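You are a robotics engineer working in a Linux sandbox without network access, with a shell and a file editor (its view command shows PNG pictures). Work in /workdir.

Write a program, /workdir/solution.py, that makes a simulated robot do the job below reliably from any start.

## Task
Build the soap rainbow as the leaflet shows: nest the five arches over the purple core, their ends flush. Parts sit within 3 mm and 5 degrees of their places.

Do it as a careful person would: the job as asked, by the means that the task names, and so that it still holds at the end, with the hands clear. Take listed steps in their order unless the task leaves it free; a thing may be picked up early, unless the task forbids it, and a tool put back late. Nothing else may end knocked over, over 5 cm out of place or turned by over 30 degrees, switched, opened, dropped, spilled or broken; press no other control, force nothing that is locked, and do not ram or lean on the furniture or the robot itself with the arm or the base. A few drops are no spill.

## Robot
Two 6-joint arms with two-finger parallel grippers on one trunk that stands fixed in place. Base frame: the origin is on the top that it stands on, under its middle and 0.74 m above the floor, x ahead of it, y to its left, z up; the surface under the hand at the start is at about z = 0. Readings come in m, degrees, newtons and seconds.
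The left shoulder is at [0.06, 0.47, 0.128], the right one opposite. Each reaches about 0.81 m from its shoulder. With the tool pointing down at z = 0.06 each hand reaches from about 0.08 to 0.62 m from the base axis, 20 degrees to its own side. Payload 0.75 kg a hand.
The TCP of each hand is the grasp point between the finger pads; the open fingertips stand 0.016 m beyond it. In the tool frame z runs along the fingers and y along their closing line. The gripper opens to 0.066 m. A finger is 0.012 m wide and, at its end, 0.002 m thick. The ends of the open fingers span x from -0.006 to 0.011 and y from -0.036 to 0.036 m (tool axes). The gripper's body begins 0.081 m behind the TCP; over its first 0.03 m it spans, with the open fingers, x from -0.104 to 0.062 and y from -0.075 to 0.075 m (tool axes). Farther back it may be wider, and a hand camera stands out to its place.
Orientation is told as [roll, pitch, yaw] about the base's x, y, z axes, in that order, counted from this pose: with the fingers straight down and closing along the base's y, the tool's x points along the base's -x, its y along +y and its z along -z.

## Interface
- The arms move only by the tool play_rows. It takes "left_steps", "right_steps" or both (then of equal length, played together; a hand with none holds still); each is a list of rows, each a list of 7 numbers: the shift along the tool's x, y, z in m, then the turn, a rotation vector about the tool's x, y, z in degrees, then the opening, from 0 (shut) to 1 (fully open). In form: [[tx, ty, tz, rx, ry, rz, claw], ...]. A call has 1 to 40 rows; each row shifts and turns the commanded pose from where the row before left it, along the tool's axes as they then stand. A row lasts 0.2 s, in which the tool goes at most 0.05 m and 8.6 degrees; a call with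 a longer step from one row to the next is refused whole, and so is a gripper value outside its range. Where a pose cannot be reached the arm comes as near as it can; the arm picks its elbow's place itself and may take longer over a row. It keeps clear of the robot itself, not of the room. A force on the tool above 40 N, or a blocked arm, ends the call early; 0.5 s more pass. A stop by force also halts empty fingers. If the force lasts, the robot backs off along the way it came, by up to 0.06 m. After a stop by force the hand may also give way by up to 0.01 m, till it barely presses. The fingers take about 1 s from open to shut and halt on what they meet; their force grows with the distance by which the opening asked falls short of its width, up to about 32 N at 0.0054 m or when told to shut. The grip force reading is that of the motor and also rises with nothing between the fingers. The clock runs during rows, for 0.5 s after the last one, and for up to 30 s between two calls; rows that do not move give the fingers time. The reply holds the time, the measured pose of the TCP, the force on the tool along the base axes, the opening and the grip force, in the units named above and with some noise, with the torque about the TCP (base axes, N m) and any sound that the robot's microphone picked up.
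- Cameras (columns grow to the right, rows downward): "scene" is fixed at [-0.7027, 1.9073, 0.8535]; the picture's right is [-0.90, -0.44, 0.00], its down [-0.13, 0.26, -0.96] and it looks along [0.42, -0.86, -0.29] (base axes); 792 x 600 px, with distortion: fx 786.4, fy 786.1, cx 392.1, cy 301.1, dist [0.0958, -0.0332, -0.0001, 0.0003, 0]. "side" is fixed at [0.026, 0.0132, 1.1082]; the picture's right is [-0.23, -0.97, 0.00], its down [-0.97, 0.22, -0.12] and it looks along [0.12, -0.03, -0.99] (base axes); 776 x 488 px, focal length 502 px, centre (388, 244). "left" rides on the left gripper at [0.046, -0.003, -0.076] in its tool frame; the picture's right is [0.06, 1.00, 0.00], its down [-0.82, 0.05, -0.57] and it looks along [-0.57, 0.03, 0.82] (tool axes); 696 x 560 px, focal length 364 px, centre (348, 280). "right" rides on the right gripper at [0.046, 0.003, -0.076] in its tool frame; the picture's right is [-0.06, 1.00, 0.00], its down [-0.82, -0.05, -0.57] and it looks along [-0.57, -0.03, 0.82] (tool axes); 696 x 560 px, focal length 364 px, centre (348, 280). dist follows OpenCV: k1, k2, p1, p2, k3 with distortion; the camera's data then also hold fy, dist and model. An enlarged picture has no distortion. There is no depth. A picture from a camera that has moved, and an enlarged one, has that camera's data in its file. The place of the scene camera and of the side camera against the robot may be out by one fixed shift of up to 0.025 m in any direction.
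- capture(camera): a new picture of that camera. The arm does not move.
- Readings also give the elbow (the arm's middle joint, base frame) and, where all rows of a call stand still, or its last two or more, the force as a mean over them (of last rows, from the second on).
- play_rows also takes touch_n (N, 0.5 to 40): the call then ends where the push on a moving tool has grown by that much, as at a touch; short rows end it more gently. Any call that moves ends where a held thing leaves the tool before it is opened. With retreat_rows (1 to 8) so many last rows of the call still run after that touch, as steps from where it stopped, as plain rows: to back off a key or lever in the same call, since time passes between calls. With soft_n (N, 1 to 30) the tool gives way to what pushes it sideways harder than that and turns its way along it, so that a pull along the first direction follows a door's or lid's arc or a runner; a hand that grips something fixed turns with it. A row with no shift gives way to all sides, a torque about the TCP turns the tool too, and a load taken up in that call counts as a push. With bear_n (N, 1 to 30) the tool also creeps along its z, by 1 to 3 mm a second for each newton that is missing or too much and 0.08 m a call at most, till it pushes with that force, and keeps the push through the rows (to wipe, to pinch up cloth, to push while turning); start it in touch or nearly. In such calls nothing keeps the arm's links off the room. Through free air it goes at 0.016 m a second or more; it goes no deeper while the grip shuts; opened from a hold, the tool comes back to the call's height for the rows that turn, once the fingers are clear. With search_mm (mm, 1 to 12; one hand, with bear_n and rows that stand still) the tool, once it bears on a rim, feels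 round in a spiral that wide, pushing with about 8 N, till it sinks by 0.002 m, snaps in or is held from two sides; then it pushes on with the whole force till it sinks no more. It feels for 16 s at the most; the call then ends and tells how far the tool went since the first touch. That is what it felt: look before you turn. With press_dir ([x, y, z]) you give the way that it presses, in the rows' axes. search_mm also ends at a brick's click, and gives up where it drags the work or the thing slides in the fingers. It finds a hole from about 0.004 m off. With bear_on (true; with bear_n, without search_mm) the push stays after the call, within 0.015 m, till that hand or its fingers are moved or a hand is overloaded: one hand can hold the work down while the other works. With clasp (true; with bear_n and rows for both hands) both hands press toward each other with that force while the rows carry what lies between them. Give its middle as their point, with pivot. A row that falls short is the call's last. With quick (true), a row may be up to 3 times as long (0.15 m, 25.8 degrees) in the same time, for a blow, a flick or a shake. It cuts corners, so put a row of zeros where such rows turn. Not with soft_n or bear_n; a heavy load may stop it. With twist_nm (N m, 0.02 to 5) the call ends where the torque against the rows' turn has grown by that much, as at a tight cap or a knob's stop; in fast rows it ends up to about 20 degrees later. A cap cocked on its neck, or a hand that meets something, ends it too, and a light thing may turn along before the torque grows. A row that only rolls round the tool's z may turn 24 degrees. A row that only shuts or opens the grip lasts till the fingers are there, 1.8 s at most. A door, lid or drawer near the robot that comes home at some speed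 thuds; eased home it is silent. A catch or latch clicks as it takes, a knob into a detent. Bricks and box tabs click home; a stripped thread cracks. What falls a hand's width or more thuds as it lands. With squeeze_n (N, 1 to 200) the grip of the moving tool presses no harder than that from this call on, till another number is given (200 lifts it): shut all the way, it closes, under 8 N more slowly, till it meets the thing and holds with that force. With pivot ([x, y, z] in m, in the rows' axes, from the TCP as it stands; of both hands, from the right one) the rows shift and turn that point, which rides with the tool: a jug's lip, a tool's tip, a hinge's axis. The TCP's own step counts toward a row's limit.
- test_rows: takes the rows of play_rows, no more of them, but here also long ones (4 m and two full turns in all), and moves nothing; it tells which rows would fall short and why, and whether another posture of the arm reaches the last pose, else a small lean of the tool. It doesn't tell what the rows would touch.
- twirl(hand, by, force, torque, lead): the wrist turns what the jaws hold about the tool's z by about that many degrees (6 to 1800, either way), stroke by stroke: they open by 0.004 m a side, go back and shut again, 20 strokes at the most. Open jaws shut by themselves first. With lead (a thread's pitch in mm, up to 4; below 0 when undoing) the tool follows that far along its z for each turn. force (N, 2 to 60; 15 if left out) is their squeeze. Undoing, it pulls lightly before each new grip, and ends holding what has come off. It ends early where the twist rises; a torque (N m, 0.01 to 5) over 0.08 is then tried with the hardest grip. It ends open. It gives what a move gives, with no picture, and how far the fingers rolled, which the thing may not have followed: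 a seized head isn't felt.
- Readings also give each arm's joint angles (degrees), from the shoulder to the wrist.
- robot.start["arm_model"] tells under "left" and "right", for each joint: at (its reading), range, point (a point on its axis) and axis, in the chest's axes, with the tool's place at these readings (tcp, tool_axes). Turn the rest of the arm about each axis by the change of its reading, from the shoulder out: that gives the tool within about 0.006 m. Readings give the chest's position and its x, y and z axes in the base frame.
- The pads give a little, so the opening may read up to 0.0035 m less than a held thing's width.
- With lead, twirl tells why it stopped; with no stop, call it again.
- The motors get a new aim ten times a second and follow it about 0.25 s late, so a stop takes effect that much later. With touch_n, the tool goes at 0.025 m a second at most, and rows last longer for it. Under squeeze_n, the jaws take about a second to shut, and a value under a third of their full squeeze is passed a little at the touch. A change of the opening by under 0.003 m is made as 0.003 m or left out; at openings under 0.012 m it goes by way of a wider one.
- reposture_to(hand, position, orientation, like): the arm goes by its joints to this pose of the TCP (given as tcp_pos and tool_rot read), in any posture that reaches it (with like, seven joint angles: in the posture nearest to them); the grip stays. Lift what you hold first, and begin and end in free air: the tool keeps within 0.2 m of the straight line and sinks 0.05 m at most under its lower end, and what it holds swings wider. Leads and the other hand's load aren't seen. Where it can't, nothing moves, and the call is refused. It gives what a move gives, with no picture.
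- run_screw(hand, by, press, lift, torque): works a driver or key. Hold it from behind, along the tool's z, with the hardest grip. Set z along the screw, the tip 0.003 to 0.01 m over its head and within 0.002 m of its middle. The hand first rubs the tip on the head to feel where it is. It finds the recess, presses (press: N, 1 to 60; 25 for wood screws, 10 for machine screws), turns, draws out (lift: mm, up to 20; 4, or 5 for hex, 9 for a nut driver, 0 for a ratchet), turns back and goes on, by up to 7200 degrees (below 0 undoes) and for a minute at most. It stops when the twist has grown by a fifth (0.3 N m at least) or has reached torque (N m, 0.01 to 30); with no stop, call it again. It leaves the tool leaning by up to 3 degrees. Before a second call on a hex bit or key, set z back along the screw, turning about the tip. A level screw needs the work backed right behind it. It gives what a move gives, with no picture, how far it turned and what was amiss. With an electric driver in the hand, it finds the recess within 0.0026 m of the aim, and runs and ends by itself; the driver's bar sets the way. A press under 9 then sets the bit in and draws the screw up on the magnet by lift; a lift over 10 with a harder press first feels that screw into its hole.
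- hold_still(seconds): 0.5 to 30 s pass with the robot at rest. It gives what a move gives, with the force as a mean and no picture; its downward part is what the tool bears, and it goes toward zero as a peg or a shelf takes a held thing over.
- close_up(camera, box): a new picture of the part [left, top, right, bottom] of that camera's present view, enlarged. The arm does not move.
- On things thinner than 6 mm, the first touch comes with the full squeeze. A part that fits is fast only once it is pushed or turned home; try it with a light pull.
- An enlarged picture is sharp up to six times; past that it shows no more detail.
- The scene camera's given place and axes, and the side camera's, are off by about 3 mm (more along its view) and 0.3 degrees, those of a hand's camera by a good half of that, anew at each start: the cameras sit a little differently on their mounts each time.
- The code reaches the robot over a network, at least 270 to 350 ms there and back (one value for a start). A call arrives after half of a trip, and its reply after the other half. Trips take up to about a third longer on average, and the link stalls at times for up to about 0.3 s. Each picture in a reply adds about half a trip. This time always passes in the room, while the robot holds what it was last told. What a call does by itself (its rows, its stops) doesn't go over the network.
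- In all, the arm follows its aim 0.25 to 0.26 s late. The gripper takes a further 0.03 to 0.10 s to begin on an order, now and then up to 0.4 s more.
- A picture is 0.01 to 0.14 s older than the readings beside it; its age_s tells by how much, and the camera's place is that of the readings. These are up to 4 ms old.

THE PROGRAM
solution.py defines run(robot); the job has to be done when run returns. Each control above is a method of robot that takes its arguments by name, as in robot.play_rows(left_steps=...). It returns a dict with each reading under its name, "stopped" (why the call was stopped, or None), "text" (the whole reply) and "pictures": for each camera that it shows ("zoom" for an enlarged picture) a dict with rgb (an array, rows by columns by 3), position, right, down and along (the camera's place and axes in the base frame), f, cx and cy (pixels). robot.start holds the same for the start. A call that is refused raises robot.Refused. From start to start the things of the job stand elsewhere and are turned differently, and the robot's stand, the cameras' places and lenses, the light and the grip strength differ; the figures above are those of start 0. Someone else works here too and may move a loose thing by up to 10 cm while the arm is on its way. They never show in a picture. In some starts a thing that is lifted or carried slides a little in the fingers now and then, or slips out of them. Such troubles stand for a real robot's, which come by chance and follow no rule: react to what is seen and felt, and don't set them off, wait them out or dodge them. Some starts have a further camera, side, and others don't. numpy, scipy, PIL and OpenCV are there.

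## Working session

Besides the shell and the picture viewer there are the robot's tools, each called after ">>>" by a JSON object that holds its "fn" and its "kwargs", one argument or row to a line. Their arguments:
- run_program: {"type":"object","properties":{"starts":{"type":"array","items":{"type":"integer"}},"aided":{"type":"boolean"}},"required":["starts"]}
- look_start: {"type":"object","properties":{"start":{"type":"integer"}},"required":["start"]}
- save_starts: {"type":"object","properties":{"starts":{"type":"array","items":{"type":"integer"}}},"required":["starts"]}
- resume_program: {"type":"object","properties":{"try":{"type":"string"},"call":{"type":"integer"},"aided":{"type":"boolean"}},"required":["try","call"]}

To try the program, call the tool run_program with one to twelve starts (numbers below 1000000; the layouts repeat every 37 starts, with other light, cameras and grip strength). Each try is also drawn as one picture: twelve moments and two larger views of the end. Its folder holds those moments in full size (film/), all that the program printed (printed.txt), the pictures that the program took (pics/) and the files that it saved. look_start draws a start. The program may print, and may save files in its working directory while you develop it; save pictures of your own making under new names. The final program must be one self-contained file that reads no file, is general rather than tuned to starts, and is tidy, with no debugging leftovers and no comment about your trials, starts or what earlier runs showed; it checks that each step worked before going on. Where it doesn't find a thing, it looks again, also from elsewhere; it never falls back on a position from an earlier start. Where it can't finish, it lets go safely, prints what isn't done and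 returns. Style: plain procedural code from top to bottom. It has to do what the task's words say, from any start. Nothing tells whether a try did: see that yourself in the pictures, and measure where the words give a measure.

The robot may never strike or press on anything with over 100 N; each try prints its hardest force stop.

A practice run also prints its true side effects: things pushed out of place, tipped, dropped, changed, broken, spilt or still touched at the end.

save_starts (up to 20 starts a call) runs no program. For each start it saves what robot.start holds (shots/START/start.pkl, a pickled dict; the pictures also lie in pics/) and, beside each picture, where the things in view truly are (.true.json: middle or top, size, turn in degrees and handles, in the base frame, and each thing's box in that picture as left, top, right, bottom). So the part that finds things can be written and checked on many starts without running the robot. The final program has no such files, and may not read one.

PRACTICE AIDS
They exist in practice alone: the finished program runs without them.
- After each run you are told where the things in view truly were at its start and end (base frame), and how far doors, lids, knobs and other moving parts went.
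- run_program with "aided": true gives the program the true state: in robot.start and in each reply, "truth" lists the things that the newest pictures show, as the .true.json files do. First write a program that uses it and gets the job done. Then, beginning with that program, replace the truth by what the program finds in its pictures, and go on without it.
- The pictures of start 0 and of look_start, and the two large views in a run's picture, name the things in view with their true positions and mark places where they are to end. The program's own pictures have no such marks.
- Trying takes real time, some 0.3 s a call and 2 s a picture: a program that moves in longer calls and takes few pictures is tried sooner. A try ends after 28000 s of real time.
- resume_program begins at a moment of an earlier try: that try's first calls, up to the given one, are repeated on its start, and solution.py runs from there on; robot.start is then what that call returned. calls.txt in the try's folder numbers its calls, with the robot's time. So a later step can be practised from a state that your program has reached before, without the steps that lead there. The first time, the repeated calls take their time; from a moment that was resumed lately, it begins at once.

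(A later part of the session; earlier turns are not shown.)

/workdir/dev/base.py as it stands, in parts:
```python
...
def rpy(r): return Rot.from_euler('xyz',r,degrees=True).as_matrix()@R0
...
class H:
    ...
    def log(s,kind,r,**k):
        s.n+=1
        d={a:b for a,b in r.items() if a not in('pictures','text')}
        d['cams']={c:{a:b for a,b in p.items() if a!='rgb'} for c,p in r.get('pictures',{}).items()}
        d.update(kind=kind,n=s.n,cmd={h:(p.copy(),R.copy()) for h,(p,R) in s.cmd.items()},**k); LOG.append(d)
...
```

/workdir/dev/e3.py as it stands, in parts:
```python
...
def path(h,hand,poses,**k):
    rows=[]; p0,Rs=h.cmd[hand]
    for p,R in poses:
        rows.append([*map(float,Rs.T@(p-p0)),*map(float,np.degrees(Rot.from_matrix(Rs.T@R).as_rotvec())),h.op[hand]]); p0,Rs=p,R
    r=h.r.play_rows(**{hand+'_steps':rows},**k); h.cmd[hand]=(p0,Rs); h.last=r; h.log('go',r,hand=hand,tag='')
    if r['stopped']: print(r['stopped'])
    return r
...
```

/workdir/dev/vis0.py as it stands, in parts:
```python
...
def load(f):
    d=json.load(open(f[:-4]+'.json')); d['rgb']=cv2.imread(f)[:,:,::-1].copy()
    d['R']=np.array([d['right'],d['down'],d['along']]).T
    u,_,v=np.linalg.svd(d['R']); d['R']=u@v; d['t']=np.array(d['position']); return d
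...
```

View /workdir/v/s.png

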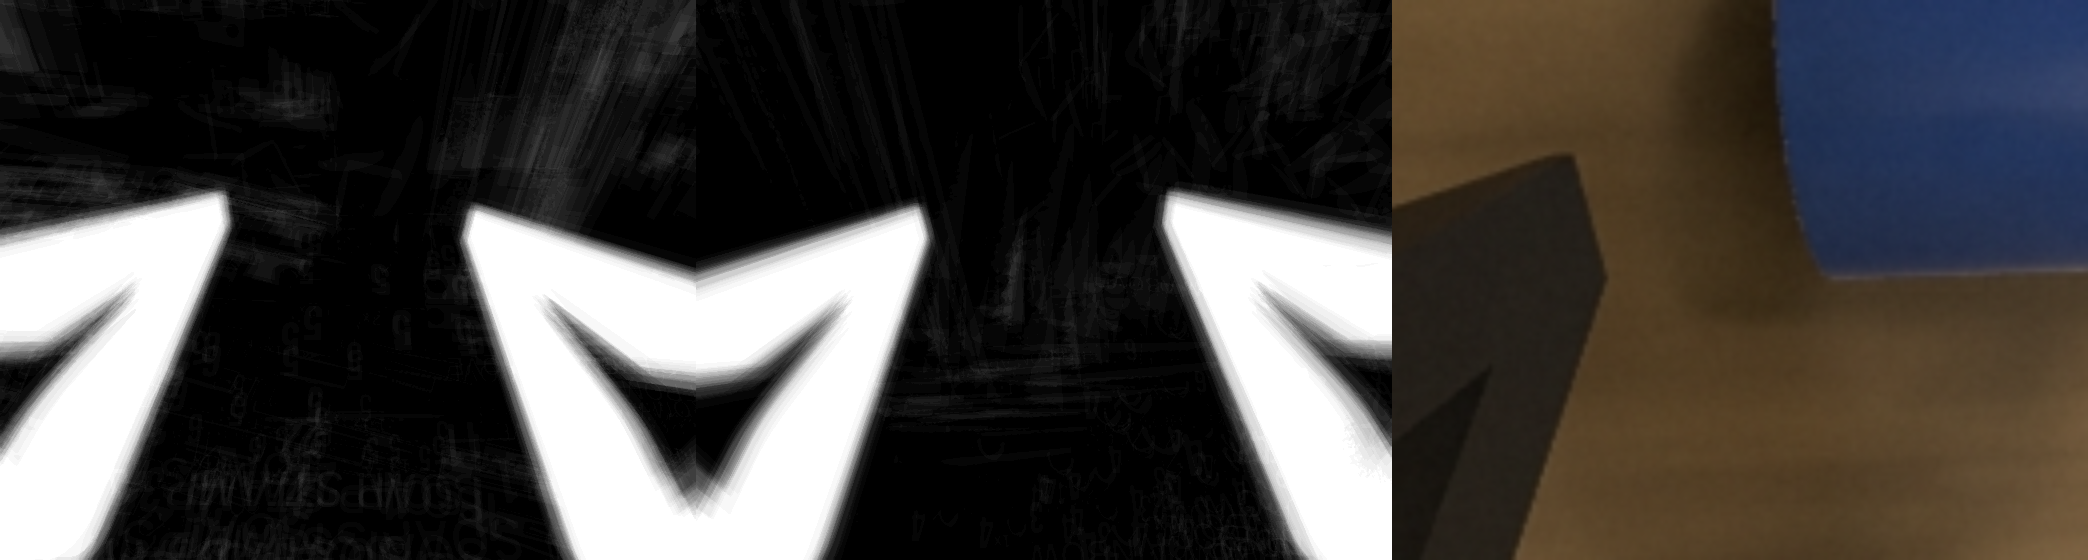

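```bash
mkdir -p /workdir/src; cd /workdir; cat > dev/core.py <<'EOF'
import cv2, numpy as np
from scipy.spatial.transform import Rotation
LENGTH=0.045; LEG=0.008; WALL=0.0065
RADIUS={'purple':.011,'blue':.018,'green':.025,'yellow':.032,'orange':.039,'red':.046}
TABLE_RGB=np.array([125.,97.,68.])
def unit(v): return v/(np.linalg.norm(v,axis=-1,keepdims=True)+1e-12)
def turn(*v): return Rotation.from_rotvec(v,degrees=True).as_matrix()
def degrees_of(m): return Rotation.from_matrix(m).as_rotvec(degrees=True)
def project(view,points):
    q=(points-view['place'])@view['axes']
    return view['centre']+view['f']*q[...,:2]/np.maximum(q[...,2:],1e-3)
def placed(pose,points): return points@pose[0].T+pose[1]
def adjust(view,pose,prior,spread,points,normals,found,scale):
    axes,place=pose
    stiffness=1/np.r_[np.radians(spread[:3]),spread[3:]]**2
    for _ in range(4):
        arm=points@axes.T
        q=(arm+place-view['place'])@view['axes']
        miss=((found-project(view,arm+place))*normals).sum(1)
        slope=np.c_[normals,-(normals*q[:,:2]).sum(1)/q[:,2]]*view['f']/q[:,2:]@view['axes'].T
        rates=np.c_[np.cross(arm,slope)@prior[0],slope@prior[0]]
        weighted=rates.T/(scale**2+miss**2)/4
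        off=np.r_[np.radians(degrees_of(axes@prior[0].T))@prior[0],(place-prior[1])@prior[0]]
        step=np.linalg.solve(weighted@rates+np.diag(stiffness),weighted@miss-stiffness*off)
        axes=turn(*np.degrees(prior[0]@step[:3]))@axes; place=place+prior[0]@step[3:]
    return (axes,place),miss
def sample(image,pixels):
    p=pixels.reshape(len(pixels),-1,2).astype(np.float32)
    return cv2.remap(image,p,None,cv2.INTER_LINEAR,borderMode=cv2.BORDER_REPLICATE).reshape(pixels.shape[:-1]+image.shape[2:])
def chroma(rgb): return (rgb+5)/(rgb+5).sum(-1,keepdims=True)
def find_edges(view,pixels,normals,reach,inside):
    steps=np.arange(-reach-1,reach+1.1,.5)
    line=pixels[:,None]+normals[:,None]*steps[:,None]
    side=(normals[:,::-1]*[1,-1])[:,None]
    rgb=sum(sample(view['rgb'],line+k*side) for k in(-2,-1,0,1,2))/5
    change=rgb[:,2:]-rgb[:,:-2]
    if inside is None: score=change.sum(2)/(rgb[:,1:-1].sum(2)+200)
    else:
        apart=np.linalg.norm(chroma(rgb)-inside,axis=2)
        score=3*(apart[:,2:]-apart[:,:-2])+np.linalg.norm(change,axis=2)/(rgb[:,1:-1].sum(2)+60)
    best=np.clip(score.argmax(1),1,score.shape[1]-2)
    a,b,c=(score[np.arange(len(best)),best+k] for k in(-1,0,1))
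    shift=steps[best+1]+.5*np.clip(.5*(a-c)/np.minimum(a-2*b+c,-1e-9),-1,1)
    usable=sample(view['hidden'],line[:,::2]).max(1)==0
    return pixels+normals*shift[:,None],usable,b
def trace(view,pose,starts,ends,spacing):
    a,b=project(view,placed(pose,starts)),project(view,placed(pose,ends))
    length=np.minimum(np.linalg.norm(b-a,axis=1),900); total=np.cumsum(length)
    at=np.arange(spacing/2,total[-1],spacing); i=np.searchsorted(total,at)
    points=ends[i]+(starts-ends)[i]*((total[i]-at)/length[i])[:,None]
    return points,project(view,placed(pose,points)),unit(b-a)[i,::-1]*[1,-1]
def arch_corners(name,shrink=0.):
    r=RADIUS[name]-shrink; a=np.linspace(0,np.pi,37)
    x,z=np.r_[r,r*np.cos(a),-r],np.r_[-LEG,r*np.sin(a),-LEG]
    return np.vstack([np.c_[x,np.full(len(x),y),z] for y in(-LENGTH/2+shrink,LENGTH/2-shrink)])
def arch_outline(view,pose,name):
    corners=arch_corners(name)
    hull=cv2.convexHull(project(view,placed(pose,corners)).astype(np.float32),returnPoints=False)[:,0]
    starts,ends=corners[hull],corners[np.roll(hull,-1)]
    real=np.abs(starts-ends)[:,0]<RADIUS[name]
    return starts[real],ends[real]
def fit_arch(view,name,pose,prior,spread,reaches=(6,4,3,2)):
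    inner=project(view,placed(pose,arch_corners(name)*[.9,.6,1]))
    colour=np.median(chroma(sample(view['rgb'],inner)),0)
    for reach in reaches:
        points,pixels,normals=trace(view,pose,*arch_outline(view,pose,name),3)
        found,usable,strength=find_edges(view,pixels,normals,reach,colour)
        pose,miss=adjust(view,pose,prior,spread,points[usable],normals[usable],found[usable],reach/5)
    view['dbg']=view.get('dbg',[])+[(pixels[usable],miss)]
    return pose,np.mean(np.abs(miss)<.7),usable.mean()
EOF
cat > dev/fing2.py <<'EOF'
import sys; sys.path.insert(0,'dev')
from base import rpy,pickle; from core import *
from scipy.optimize import least_squares
np.set_printoptions(linewidth=200,suppress=True,precision=2)
def lines(g):
    xa,xb,xc,ya,yd=g
    A=[xa,.033,.016];B=[xb,.033,.016];C=[xc,.033,-.015];A2=[xa,ya,.016];D=[xa+.004,yd,-.005]
    S=np.array([D,A,B]);E=np.array([A2,B,C]); m=[1,-1,1]
    return np.vstack([E,S*m]),np.vstack([S,E*m])
V=[]
for hand in('right','left'):
    for n in range(37):
        s=pickle.load(open(f'shots/{n}/start.pkl','rb')); p=s['pictures'][hand]
        R=rpy(s[hand+'_tool_rot']); C=np.array([p['right'],p['down'],p['along']]).T
        V.append(dict(rgb=cv2.GaussianBlur(p['rgb'].astype(np.float32),(0,0),.6),axes=R.T@C,place=R.T@(np.array(p['position'])-s[hand+'_tcp_pos']),f=p['f'],centre=np.array([347.5,279.5]),hidden=np.zeros((560,696),np.uint8),hand=hand,pose=(np.eye(3),np.zeros(3))))
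g=np.array([.0075,-.0015,-.006,.035,.042]); prior=(np.eye(3),np.zeros(3))
for it in range(5):
    for v in V:
        pose=v['pose']
        for reach in(16,10,6,3) if it<2 else(3,):
            P,px,N=trace(v,pose,*lines(g),3); found,us,st=find_edges(v,px,N,reach,None)
            pose,miss=adjust(v,pose,prior,[.1,.1,.1,.003,.003,.003],P,N,found,reach/5)
        v.update(pose=pose,found=found,miss=miss,P=P)
        S,E=lines(g); d=[np.linalg.norm(np.cross(P-a,unit(b-a)),axis=1) for a,b in zip(S,E)]; v['i']=np.argmin(d,0)
    mean=np.mean([v['pose'][1] for v in V],0)*[1,1,0]
    def res(x):
        S,E=lines(g+x[:5]); o=[]
        for v in V:
            pose=(v['pose'][0],v['pose'][1]-mean); a=project(v,placed(pose,S))[v['i']]; b=project(v,placed(pose,E))[v['i']]
            o.append(((v['found']-a)*(unit(b-a)[:,::-1]*[1,-1])).sum(1))
        return np.concatenate(o)
    g=g+least_squares(res,np.zeros(5),loss='cauchy',f_scale=.4,x_scale=1e-3).x
    for v in V: v['pose']=(v['pose'][0],v['pose'][1]-mean)
    print(g*1e3,mean*1e3)
for hand in('right','left'):
    T=np.array([v['pose'][1] for v in V if v['hand']==hand])*1e3; print(hand,T.mean(0),T.std(0),np.abs(T).max(0)); print(np.array([np.mean(np.abs(v['miss'])<.7) for v in V if v['hand']==hand]))
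print(T.T)
EOF
python3 dev/fing2.py
```

```text
[ 7.38 -0.92 -6.48 34.16 44.21] [ 0.01 -0.14  0.  ]
[ 7.44 -0.96 -6.42 33.94 44.04] [-0.   -0.14  0.  ]
[ 7.47 -0.91 -6.53 33.76 43.91] [-0.02 -0.14  0.  ]
[ 7.52 -0.94 -6.56 33.63 43.79] [ 0.02 -0.14  0.  ]
[ 7.58 -0.95 -6.58 33.52 43.69] [ 0.02 -0.14  0.  ]
right [-0.07  0.17  2.73] [1.82 1.02 2.32] [3.98 2.54 6.63]
[0.81 0.71 0.71 0.78 0.8  0.76 0.77 0.73 0.81 0.76 0.72 0.76 0.8  0.8  0.78 0.77 0.74 0.72 0.74 0.78 0.77 0.74 0.62 0.78 0.75 0.7  0.8  0.75 0.8  0.76 0.81 0.81 0.79 0.69 0.77 0.67 0.83]
left [ 0.07 -0.17  2.67] [1.41 1.16 1.83] [3.92 3.28 6.14]
[0.73 0.78 0.78 0.69 0.8  0.78 0.79 0.8  0.74 0.82 0.77 0.77 0.75 0.79 0.78 0.78 0.73 0.78 0.81 0.78 0.78 0.76 0.75 0.79 0.74 0.71 0.77 0.8  0.78 0.76 0.79 0.75 0.79 0.74 0.74 0.73 0.77]
[[-1.33 -0.22 -0.53  0.18  0.21  0.47  0.13 -2.17 -1.01 -0.86  1.55 -1.02  2.94  0.26 -1.29  1.2   2.75  1.38  0.68  2.4  -0.5  -0.09 -1.59 -0.24  0.99 -3.92  1.25  0.69  0.78 -0.33 -0.36 -1.76
  -1.02  1.66  1.94  0.43 -1.15]
 [ 2.68 -0.17  0.91  1.33 -1.24 -0.35 -0.13  0.15 -0.31 -1.8  -0.38 -0.69 -1.39 -1.98 -1.81  1.52 -0.17 -0.78 -0.23  0.77 -1.31 -1.23 -0.69  0.56 -0.23  1.2  -1.1   1.38  0.62  1.1   0.55  0.38
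   0.84 -0.02 -3.28 -0.19 -0.75]
 [ 3.38  2.7   2.15  0.82  1.64  2.   -0.55  5.44  0.71  5.53  3.01  5.55 -0.54  2.07  2.49  2.46  2.21  1.42  3.08 -1.4   4.14  1.05  4.57  2.95  2.33  4.87  3.25  0.73  3.5   1.84  1.86  2.46
   5.17  5.84  6.14  2.97  0.95]]
```

```bash
cd /workdir; cat > dev/fing3.py <<'EOF'
exec(open('dev/fing2.py').read().split('def lines')[0])
def lines(g,op=.066):
    xa,xb,xc,ya,yd,yp,yc=g; o=np.array([0,(op-.066)/2,0])
    A=[xa,yp,.016];B=[xb,yp,.016];C=[xc,yc,-.01];A2=[xa,ya,.016];D=[xa+.004,yd,-.005]
    S=np.array([D,A,B])+o;E=np.array([A2,B,C])+o; m=[1,-1,1]
    return np.vstack([E,S*m]),np.vstack([S,E*m])
exec('V=[]'+open('dev/fing2.py').read().split('V=[]')[1].split('g=np.array')[0])
g=np.array([.0085,-.0,-.005,.033,.043,.032,.032]); prior=(np.eye(3),np.zeros(3))
def fit(v,pose,rs,op=.066):
    for reach in rs:
        P,px,N=trace(v,pose,*lines(g,op),3); found,us,st=find_edges(v,px,N,reach,None)
        pose,miss=adjust(v,pose,prior,[.1,.1,.1,.003,.003,.003],P,N,found,reach/5)
    v.update(pose=pose,found=found,miss=miss,P=P)
    S,E=lines(g,op); d=[np.linalg.norm(np.cross(P-a,unit(b-a)),axis=1) for a,b in zip(S,E)]; v['i']=np.argmin(d,0)
for it in range(6):
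    for v in V: fit(v,v['pose'],(16,10,6,3) if it<2 else(3,))
    mean=np.mean([v['pose'][1] for v in V],0)
    def res(x):
        S,E=lines(g+np.r_[x,x[5]]); o=[]
        for v in V:
            pose=(v['pose'][0],v['pose'][1]-mean); a=project(v,placed(pose,S))[v['i']]; b=project(v,placed(pose,E))[v['i']]
            o.append(((v['found']-a)*(unit(b-a)[:,::-1]*[1,-1])).sum(1))
        return np.concatenate(o)
    x=least_squares(res,np.zeros(6),loss='cauchy',f_scale=.4,x_scale=1e-3).x; g=g+np.r_[x,x[5]]
    for v in V: v['pose']=(v['pose'][0],v['pose'][1]-mean)
    print(g*1e3,mean*1e3)
for v in V: fit(v,v['pose'],(3,))
for hand in('right','left'):
  for k in range(6):
    m=np.concatenate([v['miss'][v['i']==k] for v in V if v['hand']==hand]); print(hand,k,len(m),np.percentile(m,[10,25,50,75,90]))
import glob,json
st,LOG=pickle.load(open('runs/009_start5/log.pkl','rb')); L=[l for l in LOG if l['kind']=='pic']; F=sorted(glob.glob('runs/009_start5/pics/*right.png'))[1:]
for l,f in list(zip(L,F))[:24]:
    p=json.load(open(f[:-4]+'.json')); R=rpy(l['right_tool_rot']); C=np.array([p['right'],p['down'],p['along']]).T
    v=dict(rgb=cv2.GaussianBlur(cv2.imread(f)[:,:,::-1].astype(np.float32),(0,0),.6),axes=R.T@C,place=R.T@(np.array(p['position'])-l['right_tcp_pos']),f=p['f'],centre=np.array([347.5,279.5]),hidden=np.zeros((560,696),np.uint8))
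    fit(v,prior,(16,10,6,3),l['right_opening']); print(l['tag'],l['right_opening'],v['pose'][1]*1e3,np.mean(abs(v['miss'])<.7).round(2),v['place']*1e3)
EOF
python3 dev/fing3.py
```

```text
[ 8.74 -1.54 -6.09 32.4  42.44 32.97 32.97] [ 0.46 -0.11 -1.2 ]
[ 8.76 -1.69 -6.12 32.25 42.42 33.   33.  ] [-0.01 -0.12 -0.  ]
[ 8.77 -1.69 -6.12 32.2  42.39 33.   33.  ] [-0.01 -0.12  0.  ]
[ 8.78 -1.69 -6.12 32.16 42.35 33.   33.  ] [-0.   -0.12  0.  ]
[ 8.79 -1.69 -6.12 32.13 42.33 33.   33.  ] [-0.   -0.12 -0.  ]
[ 8.79 -1.68 -6.12 32.11 42.31 33.   33.  ] [-0.   -0.12 -0.  ]
right 0 993 [-0.51 -0.13  0.06  0.21  0.31]
right 1 448 [-0.14 -0.03  0.09  0.27  0.4 ]
right 2 919 [-0.38 -0.21 -0.    0.15  0.27]
right 3 1000 [-0.36 -0.11  0.01  0.09  0.19]
right 4 429 [-0.38 -0.27 -0.18 -0.1  -0.03]
right 5 915 [-0.14 -0.02  0.08  0.19  0.33]
left 0 999 [-0.52 -0.16  0.    0.11  0.18]
left 1 437 [-0.3  -0.23 -0.12  0.02  0.13]
left 2 909 [-0.21 -0.07  0.04  0.15  0.33]
left 3 991 [-0.42 -0.11  0.06  0.25  0.46]
left 4 450 [-0.16 -0.06  0.06  0.21  0.39]
left 5 916 [-0.32 -0.15 -0.    0.12  0.24]Traceback (most recent call last):
  File "/workdir/dev/fing3.py", line 34, in <module>
    p=json.load(open(f[:-4]+'.json')); R=rpy(l['right_tool_rot']); C=np.array([p['right'],p['down'],p['along']]).T
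                                             ~^^^^^^^^^^^^^^^^^^
KeyError: 'right_tool_rot'
```

```bash
cd /workdir; python3 - <<'EOF'
s=open('dev/fing3.py').read()
s=s.replace("A2=[xa,ya,.016]","A2=A").replace("R=rpy(l['right_tool_rot']); C=np.array([p['right'],p['down'],p['along']]).T\n    v=dict(rgb=cv2.GaussianBlur(cv2.imread(f)[:,:,::-1].astype(np.float32),(0,0),.6),axes=R.T@C,place=R.T@(np.array(p['position'])-l['right_tcp_pos'])","\n    v=dict(rgb=cv2.GaussianBlur(cv2.imread(f)[:,:,::-1].astype(np.float32),(0,0),.6),axes=V[5]['axes'],place=V[5]['place']")
s=s.replace("L=[l for l in LOG if l['kind']=='pic']","L=[dict(l,right_opening=LOG[i-1]['right_opening']) for i,l in enumerate(LOG) if l['kind']=='pic']").replace(",v['place']*1e3)",")")
open('dev/fing3.py','w').write(s)
EOF
python3 dev/fing3.py | tail -38; python3 -c "
import pickle;st,L=pickle.load(open('/workdir/runs/009_start5/log.pkl','rb'));print([l for l in L if l['kind']=='pic'][0].keys())"
```

```text
[  8.58  -1.7   -6.13 479.12  43.09  33.    33.  ] [-0.   -0.12  0.  ]
[  8.58  -1.7   -6.13 486.12  43.09  33.    33.  ] [-0.   -0.12  0.  ]
right 0 1000 [-0.3  -0.11  0.05  0.17  0.26]
right 1 439 [-0.12 -0.01  0.11  0.3   0.44]
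right 2 915 [-0.39 -0.22 -0.01  0.14  0.26]
right 3 996 [-0.23 -0.09  0.01  0.1   0.2 ]
right 4 432 [-0.4  -0.27 -0.18 -0.1  -0.02]
right 5 909 [-0.13 -0.03  0.08  0.2   0.34]
left 0 999 [-0.37 -0.14  0.01  0.11  0.17]
left 1 430 [-0.3  -0.23 -0.11  0.02  0.12]
left 2 909 [-0.21 -0.08  0.04  0.15  0.36]
left 3 996 [-0.36 -0.11  0.04  0.2   0.38]
left 4 438 [-0.14 -0.04  0.07  0.23  0.36]
left 5 916 [-0.35 -0.17 -0.01  0.11  0.22]
high 0.0659 [-3.3  -1.09  3.67] 0.98
hover 0.0659 [-3.3  -1.09  3.69] 0.98
down 0.0659 [-3.32 -1.09  3.8 ] 0.97
shut 0.0446 [-2.25 -0.88  0.72] 0.55
lift 0.0446 [-2.26 -0.87  0.68] 0.62
al0.04 0.0446 [-2.18 -0.9   0.38] 0.6
al0.02 0.0446 [-2.2  -0.91  0.48] 0.69
al0.008 0.0446 [-2.16 -0.89  0.4 ] 0.64
set 0.0446 [-2.18 -0.9   0.46] 0.64
open 0.0566 [-3.26 -1.14  3.61] 0.9
up 0.0566 [-3.32 -1.17  3.71] 0.91
high 0.0656 [-3.42 -1.2   3.85] 0.89
hover 0.0656 [-3.37 -1.13  3.82] 0.97
down 0.0656 [-3.37 -1.12  3.87] 0.97
shut 0.0446 [-2.25 -0.89  0.71] 0.64
lift 0.0446 [-2.34 -0.98  0.83] 0.65
al0.04 0.0446 [-2.2  -0.91  0.43] 0.6
al0.02 0.0446 [-2.24 -0.93  0.61] 0.64
al0.008 0.0446 [-2.19 -0.9   0.49] 0.68
set 0.0446 [-2.3  -0.98  0.83] 0.64
open 0.0566 [-3.26 -1.15  3.58] 0.88
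up 0.0566 [-3.3  -1.17  3.66] 0.87
high 0.0656 [-3.38 -1.13  3.85] 0.92
hover 0.0656 [-3.39 -1.12  3.89] 0.97
dict_keys(['stopped', 'taken', 'truth', 'cams', 'kind', 'n', 'cmd', 'tag'])
```

```bash
cd /workdir; cat >> dev/core.py <<'EOF'
FINGER=np.array([[.0126,.0101,-.005],[.0086,0,.016],[-.0017,0,.016],[-.0061,0,-.010]])
def finger_corners(opening,side): return (FINGER+[0,opening/2,0])*[1,side,1]
def finger_offset(view):
    a,b=finger_corners(view['opening'],1)[::-1],finger_corners(view['opening'],-1)
    starts,ends=np.vstack([a[:-1],b[:-1]]),np.vstack([a[1:],b[1:]])
    pose=prior=(view['tool'],view['tcp'])
    for reach in(20,14,9,5,3):
        points,pixels,normals=trace(view,pose,starts,ends,3)
        found=find_edges(view,pixels,normals,reach,None)[0]
        pose,miss=adjust(view,pose,prior,[.1,.1,.1,.003,.003,.003],points,normals,found,reach/5)
    return (pose[1]-prior[1])@prior[0],np.mean(np.abs(miss)<.7)
def paint(mask,pixels,margin):
    hull=cv2.convexHull(np.clip(pixels,-3000,3000).round().astype(np.int32))
    cv2.fillPoly(mask,[hull],1); cv2.polylines(mask,[hull],True,1,2*margin+1); return mask
def finger_mask(view):
    mask=np.zeros(view['rgb'].shape[:2],np.uint8)
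    for side in(-1,1):
        p=project(view,placed((view['tool'],view['tcp']),finger_corners(view['opening'],side)))
        paint(mask,np.vstack([p,p[1]+900*unit(p[0]-p[1]),p[2]+900*unit(p[3]-p[2])]),5)
    return mask
HUES={'purple':(250,305,.25),'blue':(200,245,.3),'green':(85,155,.3),'yellow':(41,65,.65),'orange':(15,33,.72),'red':(-15,13,.55)}
def colour_mask(view,name):
    low,high,least=HUES[name]; h,s,v=cv2.split(cv2.cvtColor(view['rgb'],cv2.COLOR_RGB2HSV))
    mask=((h-low)%360<high-low)&(s>least)&(s*v>18)
    mask=cv2.morphologyEx(mask.astype(np.uint8),cv2.MORPH_OPEN,np.ones((3,3)))
    return cv2.morphologyEx(mask,cv2.MORPH_CLOSE,np.ones((7,7)))
def blobs(mask,least):
    return [c[:,0] for c in cv2.findContours(mask,cv2.RETR_EXTERNAL,cv2.CHAIN_APPROX_NONE)[0] if cv2.contourArea(c)>least]
def on_plane(view,pixels,height):
    rays=np.concatenate([(pixels-view['centre'])/view['f'],np.ones_like(pixels[...,:1])],-1)@view['axes'].T
    return view['place']+rays*(view['place'][2]-height)/np.maximum(-rays[...,2:],.05)
COMPASS=np.c_[np.cos(np.arange(48)*np.pi/24),np.sin(np.arange(48)*np.pi/24)]
def fit_blob(view,name,blob,prior,spread,cut=None):
    corners=arch_corners(name); far=blob[(blob@COMPASS.T).argmax(0)]
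    use=np.ones(len(far),bool) if cut is None else cut[far[:,1],far[:,0]]==0
    pose=prior
    for scale in(12,5,2):
        points=corners[(project(view,placed(pose,corners))@COMPASS.T).argmax(0)]
        pose,miss=adjust(view,pose,prior,spread,points[use],COMPASS[use],far[use]+.3*COMPASS[use],scale)
    return pose,miss
RIM_Z=-.0037
def rectangle(x,y): return np.array([[x,y,RIM_Z],[-x,y,RIM_Z],[-x,-y,RIM_Z],[x,-y,RIM_Z]])
BLOCK=rectangle(.070,.046); POCKET=rectangle(.0472,.0235)
def fit_mould(view,pose,prior,spread,reaches,core=False):
    wood=project(view,placed(pose,np.vstack([(BLOCK+POCKET)/2*s+np.roll((BLOCK+POCKET)/2,1,0)*(1-s) for s in np.linspace(0,1,12)])))
    wood=np.median(chroma(sample(view['rgb'],wood[sample(view['hidden'],wood)==0])),0)
    base=view['hidden']
    for reach in reaches:
        v=dict(view,hidden=paint(base.copy(),project(view,placed(pose,arch_corners('purple'))),1))
        camera=(view['place']-pose[1])@pose[0]
        a,b=BLOCK,np.roll(BLOCK,1,0); out=(a+b)/2*[1,1,0]; keep=((camera-out)*unit(out)).sum(1)<.005
        points,pixels,normals=trace(v,pose,np.vstack([a[keep],POCKET]),np.vstack([b[keep],np.roll(POCKET,-1,0)]),3)
        found,usable,strength=find_edges(v,pixels,normals,reach,wood)
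        if core:
            p2,x2,n2=trace(view,pose,*arch_outline(view,pose,'purple'),3)
            col=np.median(chroma(sample(view['rgb'],project(view,placed(pose,arch_corners('purple')*[.5,.6,1])))),0)
            f2,u2,_=find_edges(view,x2,n2,reach,col); u2&=p2[:,2]>0
            points,pixels,normals,found,usable=[np.concatenate(z) for z in((points,p2),(pixels,x2),(normals,n2),(found,f2),(usable,u2))]
        pose,miss=adjust(view,pose,prior,spread,points[usable],normals[usable],found[usable],reach/5)
    view['dbg']=view.get('dbg',[])+[(pixels[usable],miss)]
    return pose,np.mean(np.abs(miss)<.7),usable.sum()
EOF
cat > dev/off.py <<'EOF'
import sys,glob,json,pickle; sys.path.insert(0,'/workdir/dev')
from core import *; from base import rpy
np.set_printoptions(linewidth=200,suppress=True,precision=2)
def ortho(m): u,_,v=np.linalg.svd(m); return u@v
def mkview(f,mount,E,opening,gain):
    p=json.load(open(f[:-4]+'.json')); C=ortho(np.array([p['right'],p['down'],p['along']]).T)
    tool=C@mount[0].T; tcp=p['position']-tool@mount[1]; tool=E@tool
    rgb=cv2.GaussianBlur(cv2.imread(f)[:,:,::-1].astype(np.float32),(0,0),.7)*np.float32(gain)
    hid=np.ones(rgb.shape[:2],np.uint8); hid[2:-2,2:-2]=0
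    return dict(rgb=rgb,axes=E@C,place=tcp+tool@(mount[1]-mount[2]),f=p['f'],centre=np.array([p['cx']-.5,p['cy']-.5]),hidden=hid,tool=tool,tcp=tcp,opening=opening,name=f[-13:-4])
def draw(v):
    im=np.clip(v['rgb'][:,:,::-1]*1.2,0,255).astype(np.uint8)
    for px,m in v.get('dbg',[]):
        for p,e in zip(px,m): cv2.circle(im,tuple(np.round(p).astype(int)),1,(0,255,0) if abs(e)<.7 else(255,0,255),-1)
    cv2.imwrite('/workdir/v/o_'+v['name']+'.png',im)
def startmount(run,st):
    p=json.load(open(run+'/pics/000_right.json')); R=rpy(st['right_tool_rot']); C=ortho(np.array([p['right'],p['down'],p['along']]).T)
    return [R.T@C,R.T@(np.array(p['position'])-st['right_tcp_pos']),np.zeros(3)]
EOF
cat > dev/t1.py <<'EOF'
from off import *
run='/workdir/runs/009_start5'; st,LOG=pickle.load(open(run+'/log.pkl','rb'))
L=[dict(l,op=LOG[i-1]['right_opening']) for i,l in enumerate(LOG) if l['kind']=='pic']; F=sorted(glob.glob(run+'/pics/*right.png'))[1:]
mount=startmount(run,st); E=turn(-2,-2.9,4.5)
mount[2]=finger_offset(mkview(F[0],mount,E,.066,1))[0]; print(mount[2]*1e3)
M=(turn(0,0,-90),np.array([.24,-.1,.028]))
for i,(l,f) in enumerate(zip(L,F)):
    name=list(RADIUS)[1+i//11]; v=mkview(f,mount,E,l['op'],1); t=[t for t in l['truth'] if name+' soap' in t['name']][0]
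    prior=(turn(0,0,t['yaw']),np.array(t['centre'])+[0,0,LEG-t['size'][2]/2])
    c=project(v,prior[1]); B=blobs(colour_mask(v,name),300); b=min(B,key=lambda b:np.linalg.norm(b.mean(0)-c))
    sp=[6,2,10,.02,.02,.02]
    p0,miss=fit_blob(v,name,b,prior,sp); p,q,u=fit_arch(v,name,p0,prior,sp)
    s='%s %-6s %-7s blob %.1f q %.2f err %s %s'%(v['name'][:3],name,l['tag'],np.median(abs(miss)),q,(p[1]-prior[1])*1e3,degrees_of(p[0]@prior[0].T))
    if i%11>4:
        v['hidden']|=finger_mask(v); paint(v['hidden'],project(v,placed(p,arch_corners(name))),2)
        paint(v['hidden'],project(v,placed(M,arch_corners(list(RADIUS)[i//11]))),4)
        m,q,n=fit_mould(v,M,M,[2,2,2,.004,.004,.004],(16,10,6,4,3,2))
        s+=' | M q %.2f n %d %s %s rel %s'%(q,n,(m[1]-M[1])*1e3,degrees_of(m[0]@M[0].T),(p[1]-m[1])*1e3)
    print(s); draw(v)
EOF
cd dev; time python3 t1.py
```

```text
[-3.38 -1.1   3.8 ]
005 blue   high    blob 0.8 q 0.79 err [-0.27  1.57  0.05] [-0.15 -2.29 -0.19]
009 blue   hover   blob 1.4 q 0.82 err [-0.23  0.34  1.25] [-0.1  -0.67 -1.15]
012 blue   down    blob 1.7 q 0.86 err [-0.14 -0.08  1.19] [-0.24  0.49 -1.39]
014 blue   shut    blob 1.2 q 0.82 err [-0.67  0.16  0.97] [-0.3   0.48 -1.02]
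017 blue   lift    blob 1.1 q 0.84 err [-1.49  1.16  0.26] [-0.43 -1.08 -0.47]
021 blue   al0.04  blob 2.5 q 0.59 err [ 2.79  4.71 -7.76] [-1.3  -3.54 -3.18] | M q 0.80 n 297 [-1.83 -2.16  2.49] [-0.65 -0.39 -0.57] rel [ 8.62  5.87 24.75]
023 blue   al0.02  blob 3.0 q 0.85 err [-1.08 -1.34  0.21] [-2.01  0.09 -0.8 ] | M q 0.81 n 353 [-1.57 -2.05  2.14] [-0.62 -0.08 -0.67] rel [-0.51 -0.29 14.08]
026 blue   al0.008 blob 3.4 q 0.46 err [-2.19  2.15 -5.27] [ 5.76 -1.95 -1.89] | M q 0.77 n 388 [-1.07 -1.56  2.36] [-0.65  0.03 -0.78] rel [ 0.88  3.72 -2.63]
029 blue   set     blob 4.6 q 0.63 err [ 2.96  4.62 -8.64] [-0.89 -1.96 -2.  ] | M q 0.80 n 409 [-0.85 -1.31  2.18] [-0.59  0.17 -0.86] rel [ 4.81  6.93 -9.82]
032 blue   open    blob 4.2 q 0.61 err [ 2.31  4.35 -8.15] [ 1.13  0.15 -0.66] | M q 0.76 n 454 [-0.51 -1.27  2.3 ] [-0.62 -0.08 -0.97] rel [  3.83   6.61 -10.45]
034 blue   up      blob 2.5 q 0.74 err [ 0.92  3.44 -8.79] [0.16 1.72 0.21] | M q 0.76 n 409 [-1.12 -1.21  2.62] [-0.73 -0.19 -0.74] rel [  3.05   5.65 -11.41]
038 green  high    blob 0.9 q 0.80 err [-0.19 -2.47 -0.53] [ 0.1  -0.35  0.53]
042 green  hover   blob 1.3 q 0.87 err [ 0.17 -2.12  0.21] [-1.03  0.23  0.01]
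044 green  down    blob 1.4 q 0.95 err [ 0.17 -2.03  0.61] [-0.92  0.26 -0.11]
047 green  shut    blob 1.5 q 0.88 err [-0.24 -2.06  1.42] [ 0.36 -0.03 -0.32]
050 green  lift    blob 1.3 q 0.86 err [-0.99 -2.41  1.39] [-1.88  1.23  0.59]
054 green  al0.04  blob 1.9 q 0.86 err [-1.68 -1.37  1.  ] [-3.09 -0.09 -0.33] | M q 0.84 n 262 [-1.58 -1.75  2.76] [-0.7  -0.32 -0.62] rel [ 3.89 -1.62 34.74]
057 green  al0.02  blob 1.9 q 0.85 err [-1.92 -1.67  1.37] [-3.25 -0.13 -0.63] | M q 0.88 n 313 [-1.26 -1.39  2.5 ] [-0.67 -0.05 -0.69] rel [-0.67 -1.28 13.38]
059 green  al0.008 blob 1.7 q 0.86 err [-1.61 -1.44  1.17] [-2.75 -0.41 -0.21] | M q 0.83 n 343 [-0.83 -0.9   2.39] [-0.65 -0.17 -0.75] rel [-0.78  0.46  2.27]
062 green  set     blob 1.8 q 0.87 err [-0.64 -1.92  1.13] [-2.2  -0.41 -0.14] | M q 0.84 n 351 [-0.48 -1.01  2.04] [-0.6   0.08 -0.72] rel [-0.16  1.09 -0.41]
065 green  open    blob 1.6 q 0.98 err [-1.15 -1.91  0.44] [-2.57  0.2  -1.  ] | M q 0.81 n 396 [-0.52 -0.87  2.38] [-0.65 -0.09 -0.83] rel [-0.63  0.96 -1.44]
067 green  up      blob 1.2 q 0.88 err [-1.71 -2.29  0.1 ] [-2.25  0.18 -0.7 ] | M q 0.85 n 362 [-1.17 -1.27  2.71] [-0.77 -0.16 -0.55] rel [-0.54  0.99 -2.11]
071 yellow high    blob 0.4 q 0.86 err [-2.93 -4.85  4.49] [-0.56 -2.59  1.2 ]
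075 yellow hover   blob 0.5 q 0.82 err [-1.45 -3.99  3.09] [-0.99 -0.64  0.46]
077 yellow down    blob 0.6 q 0.64 err [-1.14 -3.68  2.72] [-0.95 -1.15  0.15]
080 yellow shut    blob 1.1 q 0.68 err [-1.2  -3.14  2.48] [-0.08 -3.56  0.51]
082 yellow lift    blob 1.0 q 0.79 err [-1.54 -3.11  1.91] [-1.05  0.42  0.6 ]
086 yellow al0.04  blob 1.0 q 0.70 err [-0.32 -3.21  1.79] [-4.48 -7.95  0.31] | M q 0.90 n 193 [-1.2  -1.21  2.44] [-0.6  -0.02 -0.29] rel [ 7.88 -5.99 38.35]
089 yellow al0.02  blob 1.3 q 0.63 err [ 0.15 -3.81  2.45] [-4.67 -7.93 -0.31] | M q 0.89 n 255 [-1.07 -1.44  2.62] [-0.58 -0.11 -0.57] rel [ 1.22 -1.37 18.83]
091 yellow al0.008 blob 1.6 q 0.57 err [-0.05 -2.58  1.75] [-4.49 -7.9  -0.57] | M q 0.92 n 261 [-1.03 -1.51  2.19] [-0.61  0.02 -0.35] rel [-0.02 -1.06  7.57]
094 yellow set     blob 1.7 q 0.54 err [ 0.63 -2.94  1.08] [-3.78 -8.01 -0.42] | M q 0.88 n 276 [-0.95 -1.6   2.11] [-0.62  0.02 -0.42] rel [1.58 1.65 3.97]
096 yellow open    blob 0.7 q 0.74 err [-0.02 -2.06  1.98] [-1.7  -6.57 -0.69] | M q 0.88 n 317 [-0.71 -1.22  2.5 ] [-0.62 -0.08 -0.44] rel [1.68 1.16 1.48]
098 yellow up      blob 0.7 q 0.75 err [-0.55 -2.42  2.12] [-2.16 -6.67 -0.52] | M q 0.90 n 329 [-1.34 -1.59  2.84] [-0.76 -0.18 -0.17] rel [1.8  1.17 1.28]
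102 orange high    blob 0.2 q 0.86 err [-4.43  1.88  2.49] [ 0.   -1.25 -0.54]
105 orange hover   blob 0.4 q 0.76 err [-3.36  0.99  1.49] [-0.98 -0.15 -1.6 ]
108 orange down    blob 0.6 q 0.78 err [-2.84  1.08  1.12] [-1.02 -0.2  -1.7 ]
110 orange shut    blob 0.3 q 0.79 err [-2.8  -0.12  1.18] [-0.99 -0.26 -1.5 ]
112 orange lift    blob 0.3 q 0.81 err [-3.86  0.89  1.06] [-1.13  0.85 -0.54]
116 orange al0.04  blob 0.4 q 0.70 err [-2.03 -1.45  1.89] [-4.67 -0.09 -0.23] | M q 0.96 n 135 [-1.71 -1.5   2.43] [-0.91  0.45  0.15] rel [ 3.68 -5.95 35.97]
119 orange al0.02  blob 0.4 q 0.84 err [-1.94 -1.96  1.2 ] [-5.96 -0.26 -0.33] | M q 0.93 n 241 [-1.3  -1.72  2.45] [-0.63 -0.17 -0.16] rel [-0.64  0.76 16.25]
121 orange al0.008 blob 0.7 q 0.77 err [-1.65 -3.11  1.6 ] [-6.5  -0.32 -0.15] | M q 0.95 n 245 [-1.09 -1.83  2.46] [-0.62 -0.09 -0.3 ] rel [ 0.44 -1.28  4.64]
123 orange set     blob 0.8 q 0.77 err [-1.25 -2.56  1.21] [-5.65 -0.5  -0.17] | M q 0.94 n 231 [-1.04 -1.37  2.46] [-0.62 -0.06 -0.32] rel [0.79 0.81 0.26]
126 orange open    blob 0.6 q 0.82 err [ 1.15 -1.87  1.7 ] [-5.57 -9.78 -0.75] | M q 0.92 n 256 [-1.03 -1.42  2.45] [-0.63 -0.23 -0.44] rel [0.19 0.56 2.75]
128 orange up      blob 0.4 q 0.92 err [-2.49 -2.3   0.99] [-4.44  0.11  0.21] | M q 0.92 n 272 [-1.69 -1.82  2.93] [-0.74 -0.3  -0.18] rel [ 0.2   0.52 -1.44]
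131 red    high    blob 0.6 q 0.94 err [-1.45 -4.89  1.47] [-0.02  0.18  0.82]
135 red    hover   blob 0.5 q 0.95 err [-1.21 -3.61  1.72] [-2.54  0.64  0.32]
137 red    down    blob 0.6 q 0.88 err [-1.14 -3.03  1.98] [-2.86  0.74  0.17]
139 red    shut    blob 1.0 q 0.78 err [-0.23 -3.73  2.41] [-2.65  0.63 -0.01]
141 red    lift    blob 0.5 q 0.73 err [-0.73 -3.31  2.82] [-4.81  1.07  1.3 ]
145 red    al0.04  blob 0.9 q 0.72 err [-2.71 -2.38  0.96] [-3.33  0.06  0.11] | M q 1.00 n 82 [-1.96  0.03  2.1 ] [-1.12  0.12  0.27] rel [ 3.26 -1.41 36.86]
147 red    al0.02  blob 0.9 q 0.78 err [-1.54 -1.66  0.93] [-1.95 -0.23 -0.24] | M q 0.98 n 128 [-1.56 -1.23  2.24] [-1.04 -0.1  -0.17] rel [-0.97 -2.42 16.69]
150 red    al0.008 blob 1.1 q 0.79 err [-1.49 -2.57  1.32] [-6.6  -0.11 -0.01] | M q 1.00 n 135 [-1.25 -1.08  2.35] [-1.21 -0.12 -0.29] rel [-1.24 -0.48  4.96]
152 red    set     blob 1.2 q 0.81 err [-1.55 -2.14  0.86] [-6.1  -0.02  0.13] | M q 0.93 n 218 [-1.15 -1.48  2.26] [-0.74 -0.09 -0.32] rel [0.6  1.34 1.6 ]
154 red    open    blob 1.2 q 0.89 err [-1.31 -1.53  1.46] [-5.83 -0.04  0.01] | M q 0.94 n 268 [-1.1  -1.66  2.58] [-0.81 -0.23 -0.42] rel [ 0.79  1.13 -0.12]
156 red    up      blob 1.0 q 0.89 err [-1.84 -1.54  1.08] [-4.24  0.07  0.22] | M q 0.88 n 248 [-1.62 -1.69  2.78] [-0.84 -0.18 -0.11] rel [ 0.77  1.15 -0.7 ]
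real	0m4.302s
user	0m4.157s
sys	0m0.265s
```

```bash
cd /workdir; python3 - <<'EOF'
import cv2,numpy as np
ims=[cv2.resize(cv2.imread(f'v/o_{n}_right.png')[0:360,160:540],None,fx=1.5,fy=1.5,interpolation=cv2.INTER_CUBIC) for n in('012','026','059','094','121','150')]
cv2.imwrite('v/s.png',np.vstack([np.hstack(ims[:3]),np.hstack(ims[3:])]))
EOF
```

```text
(no output)
```

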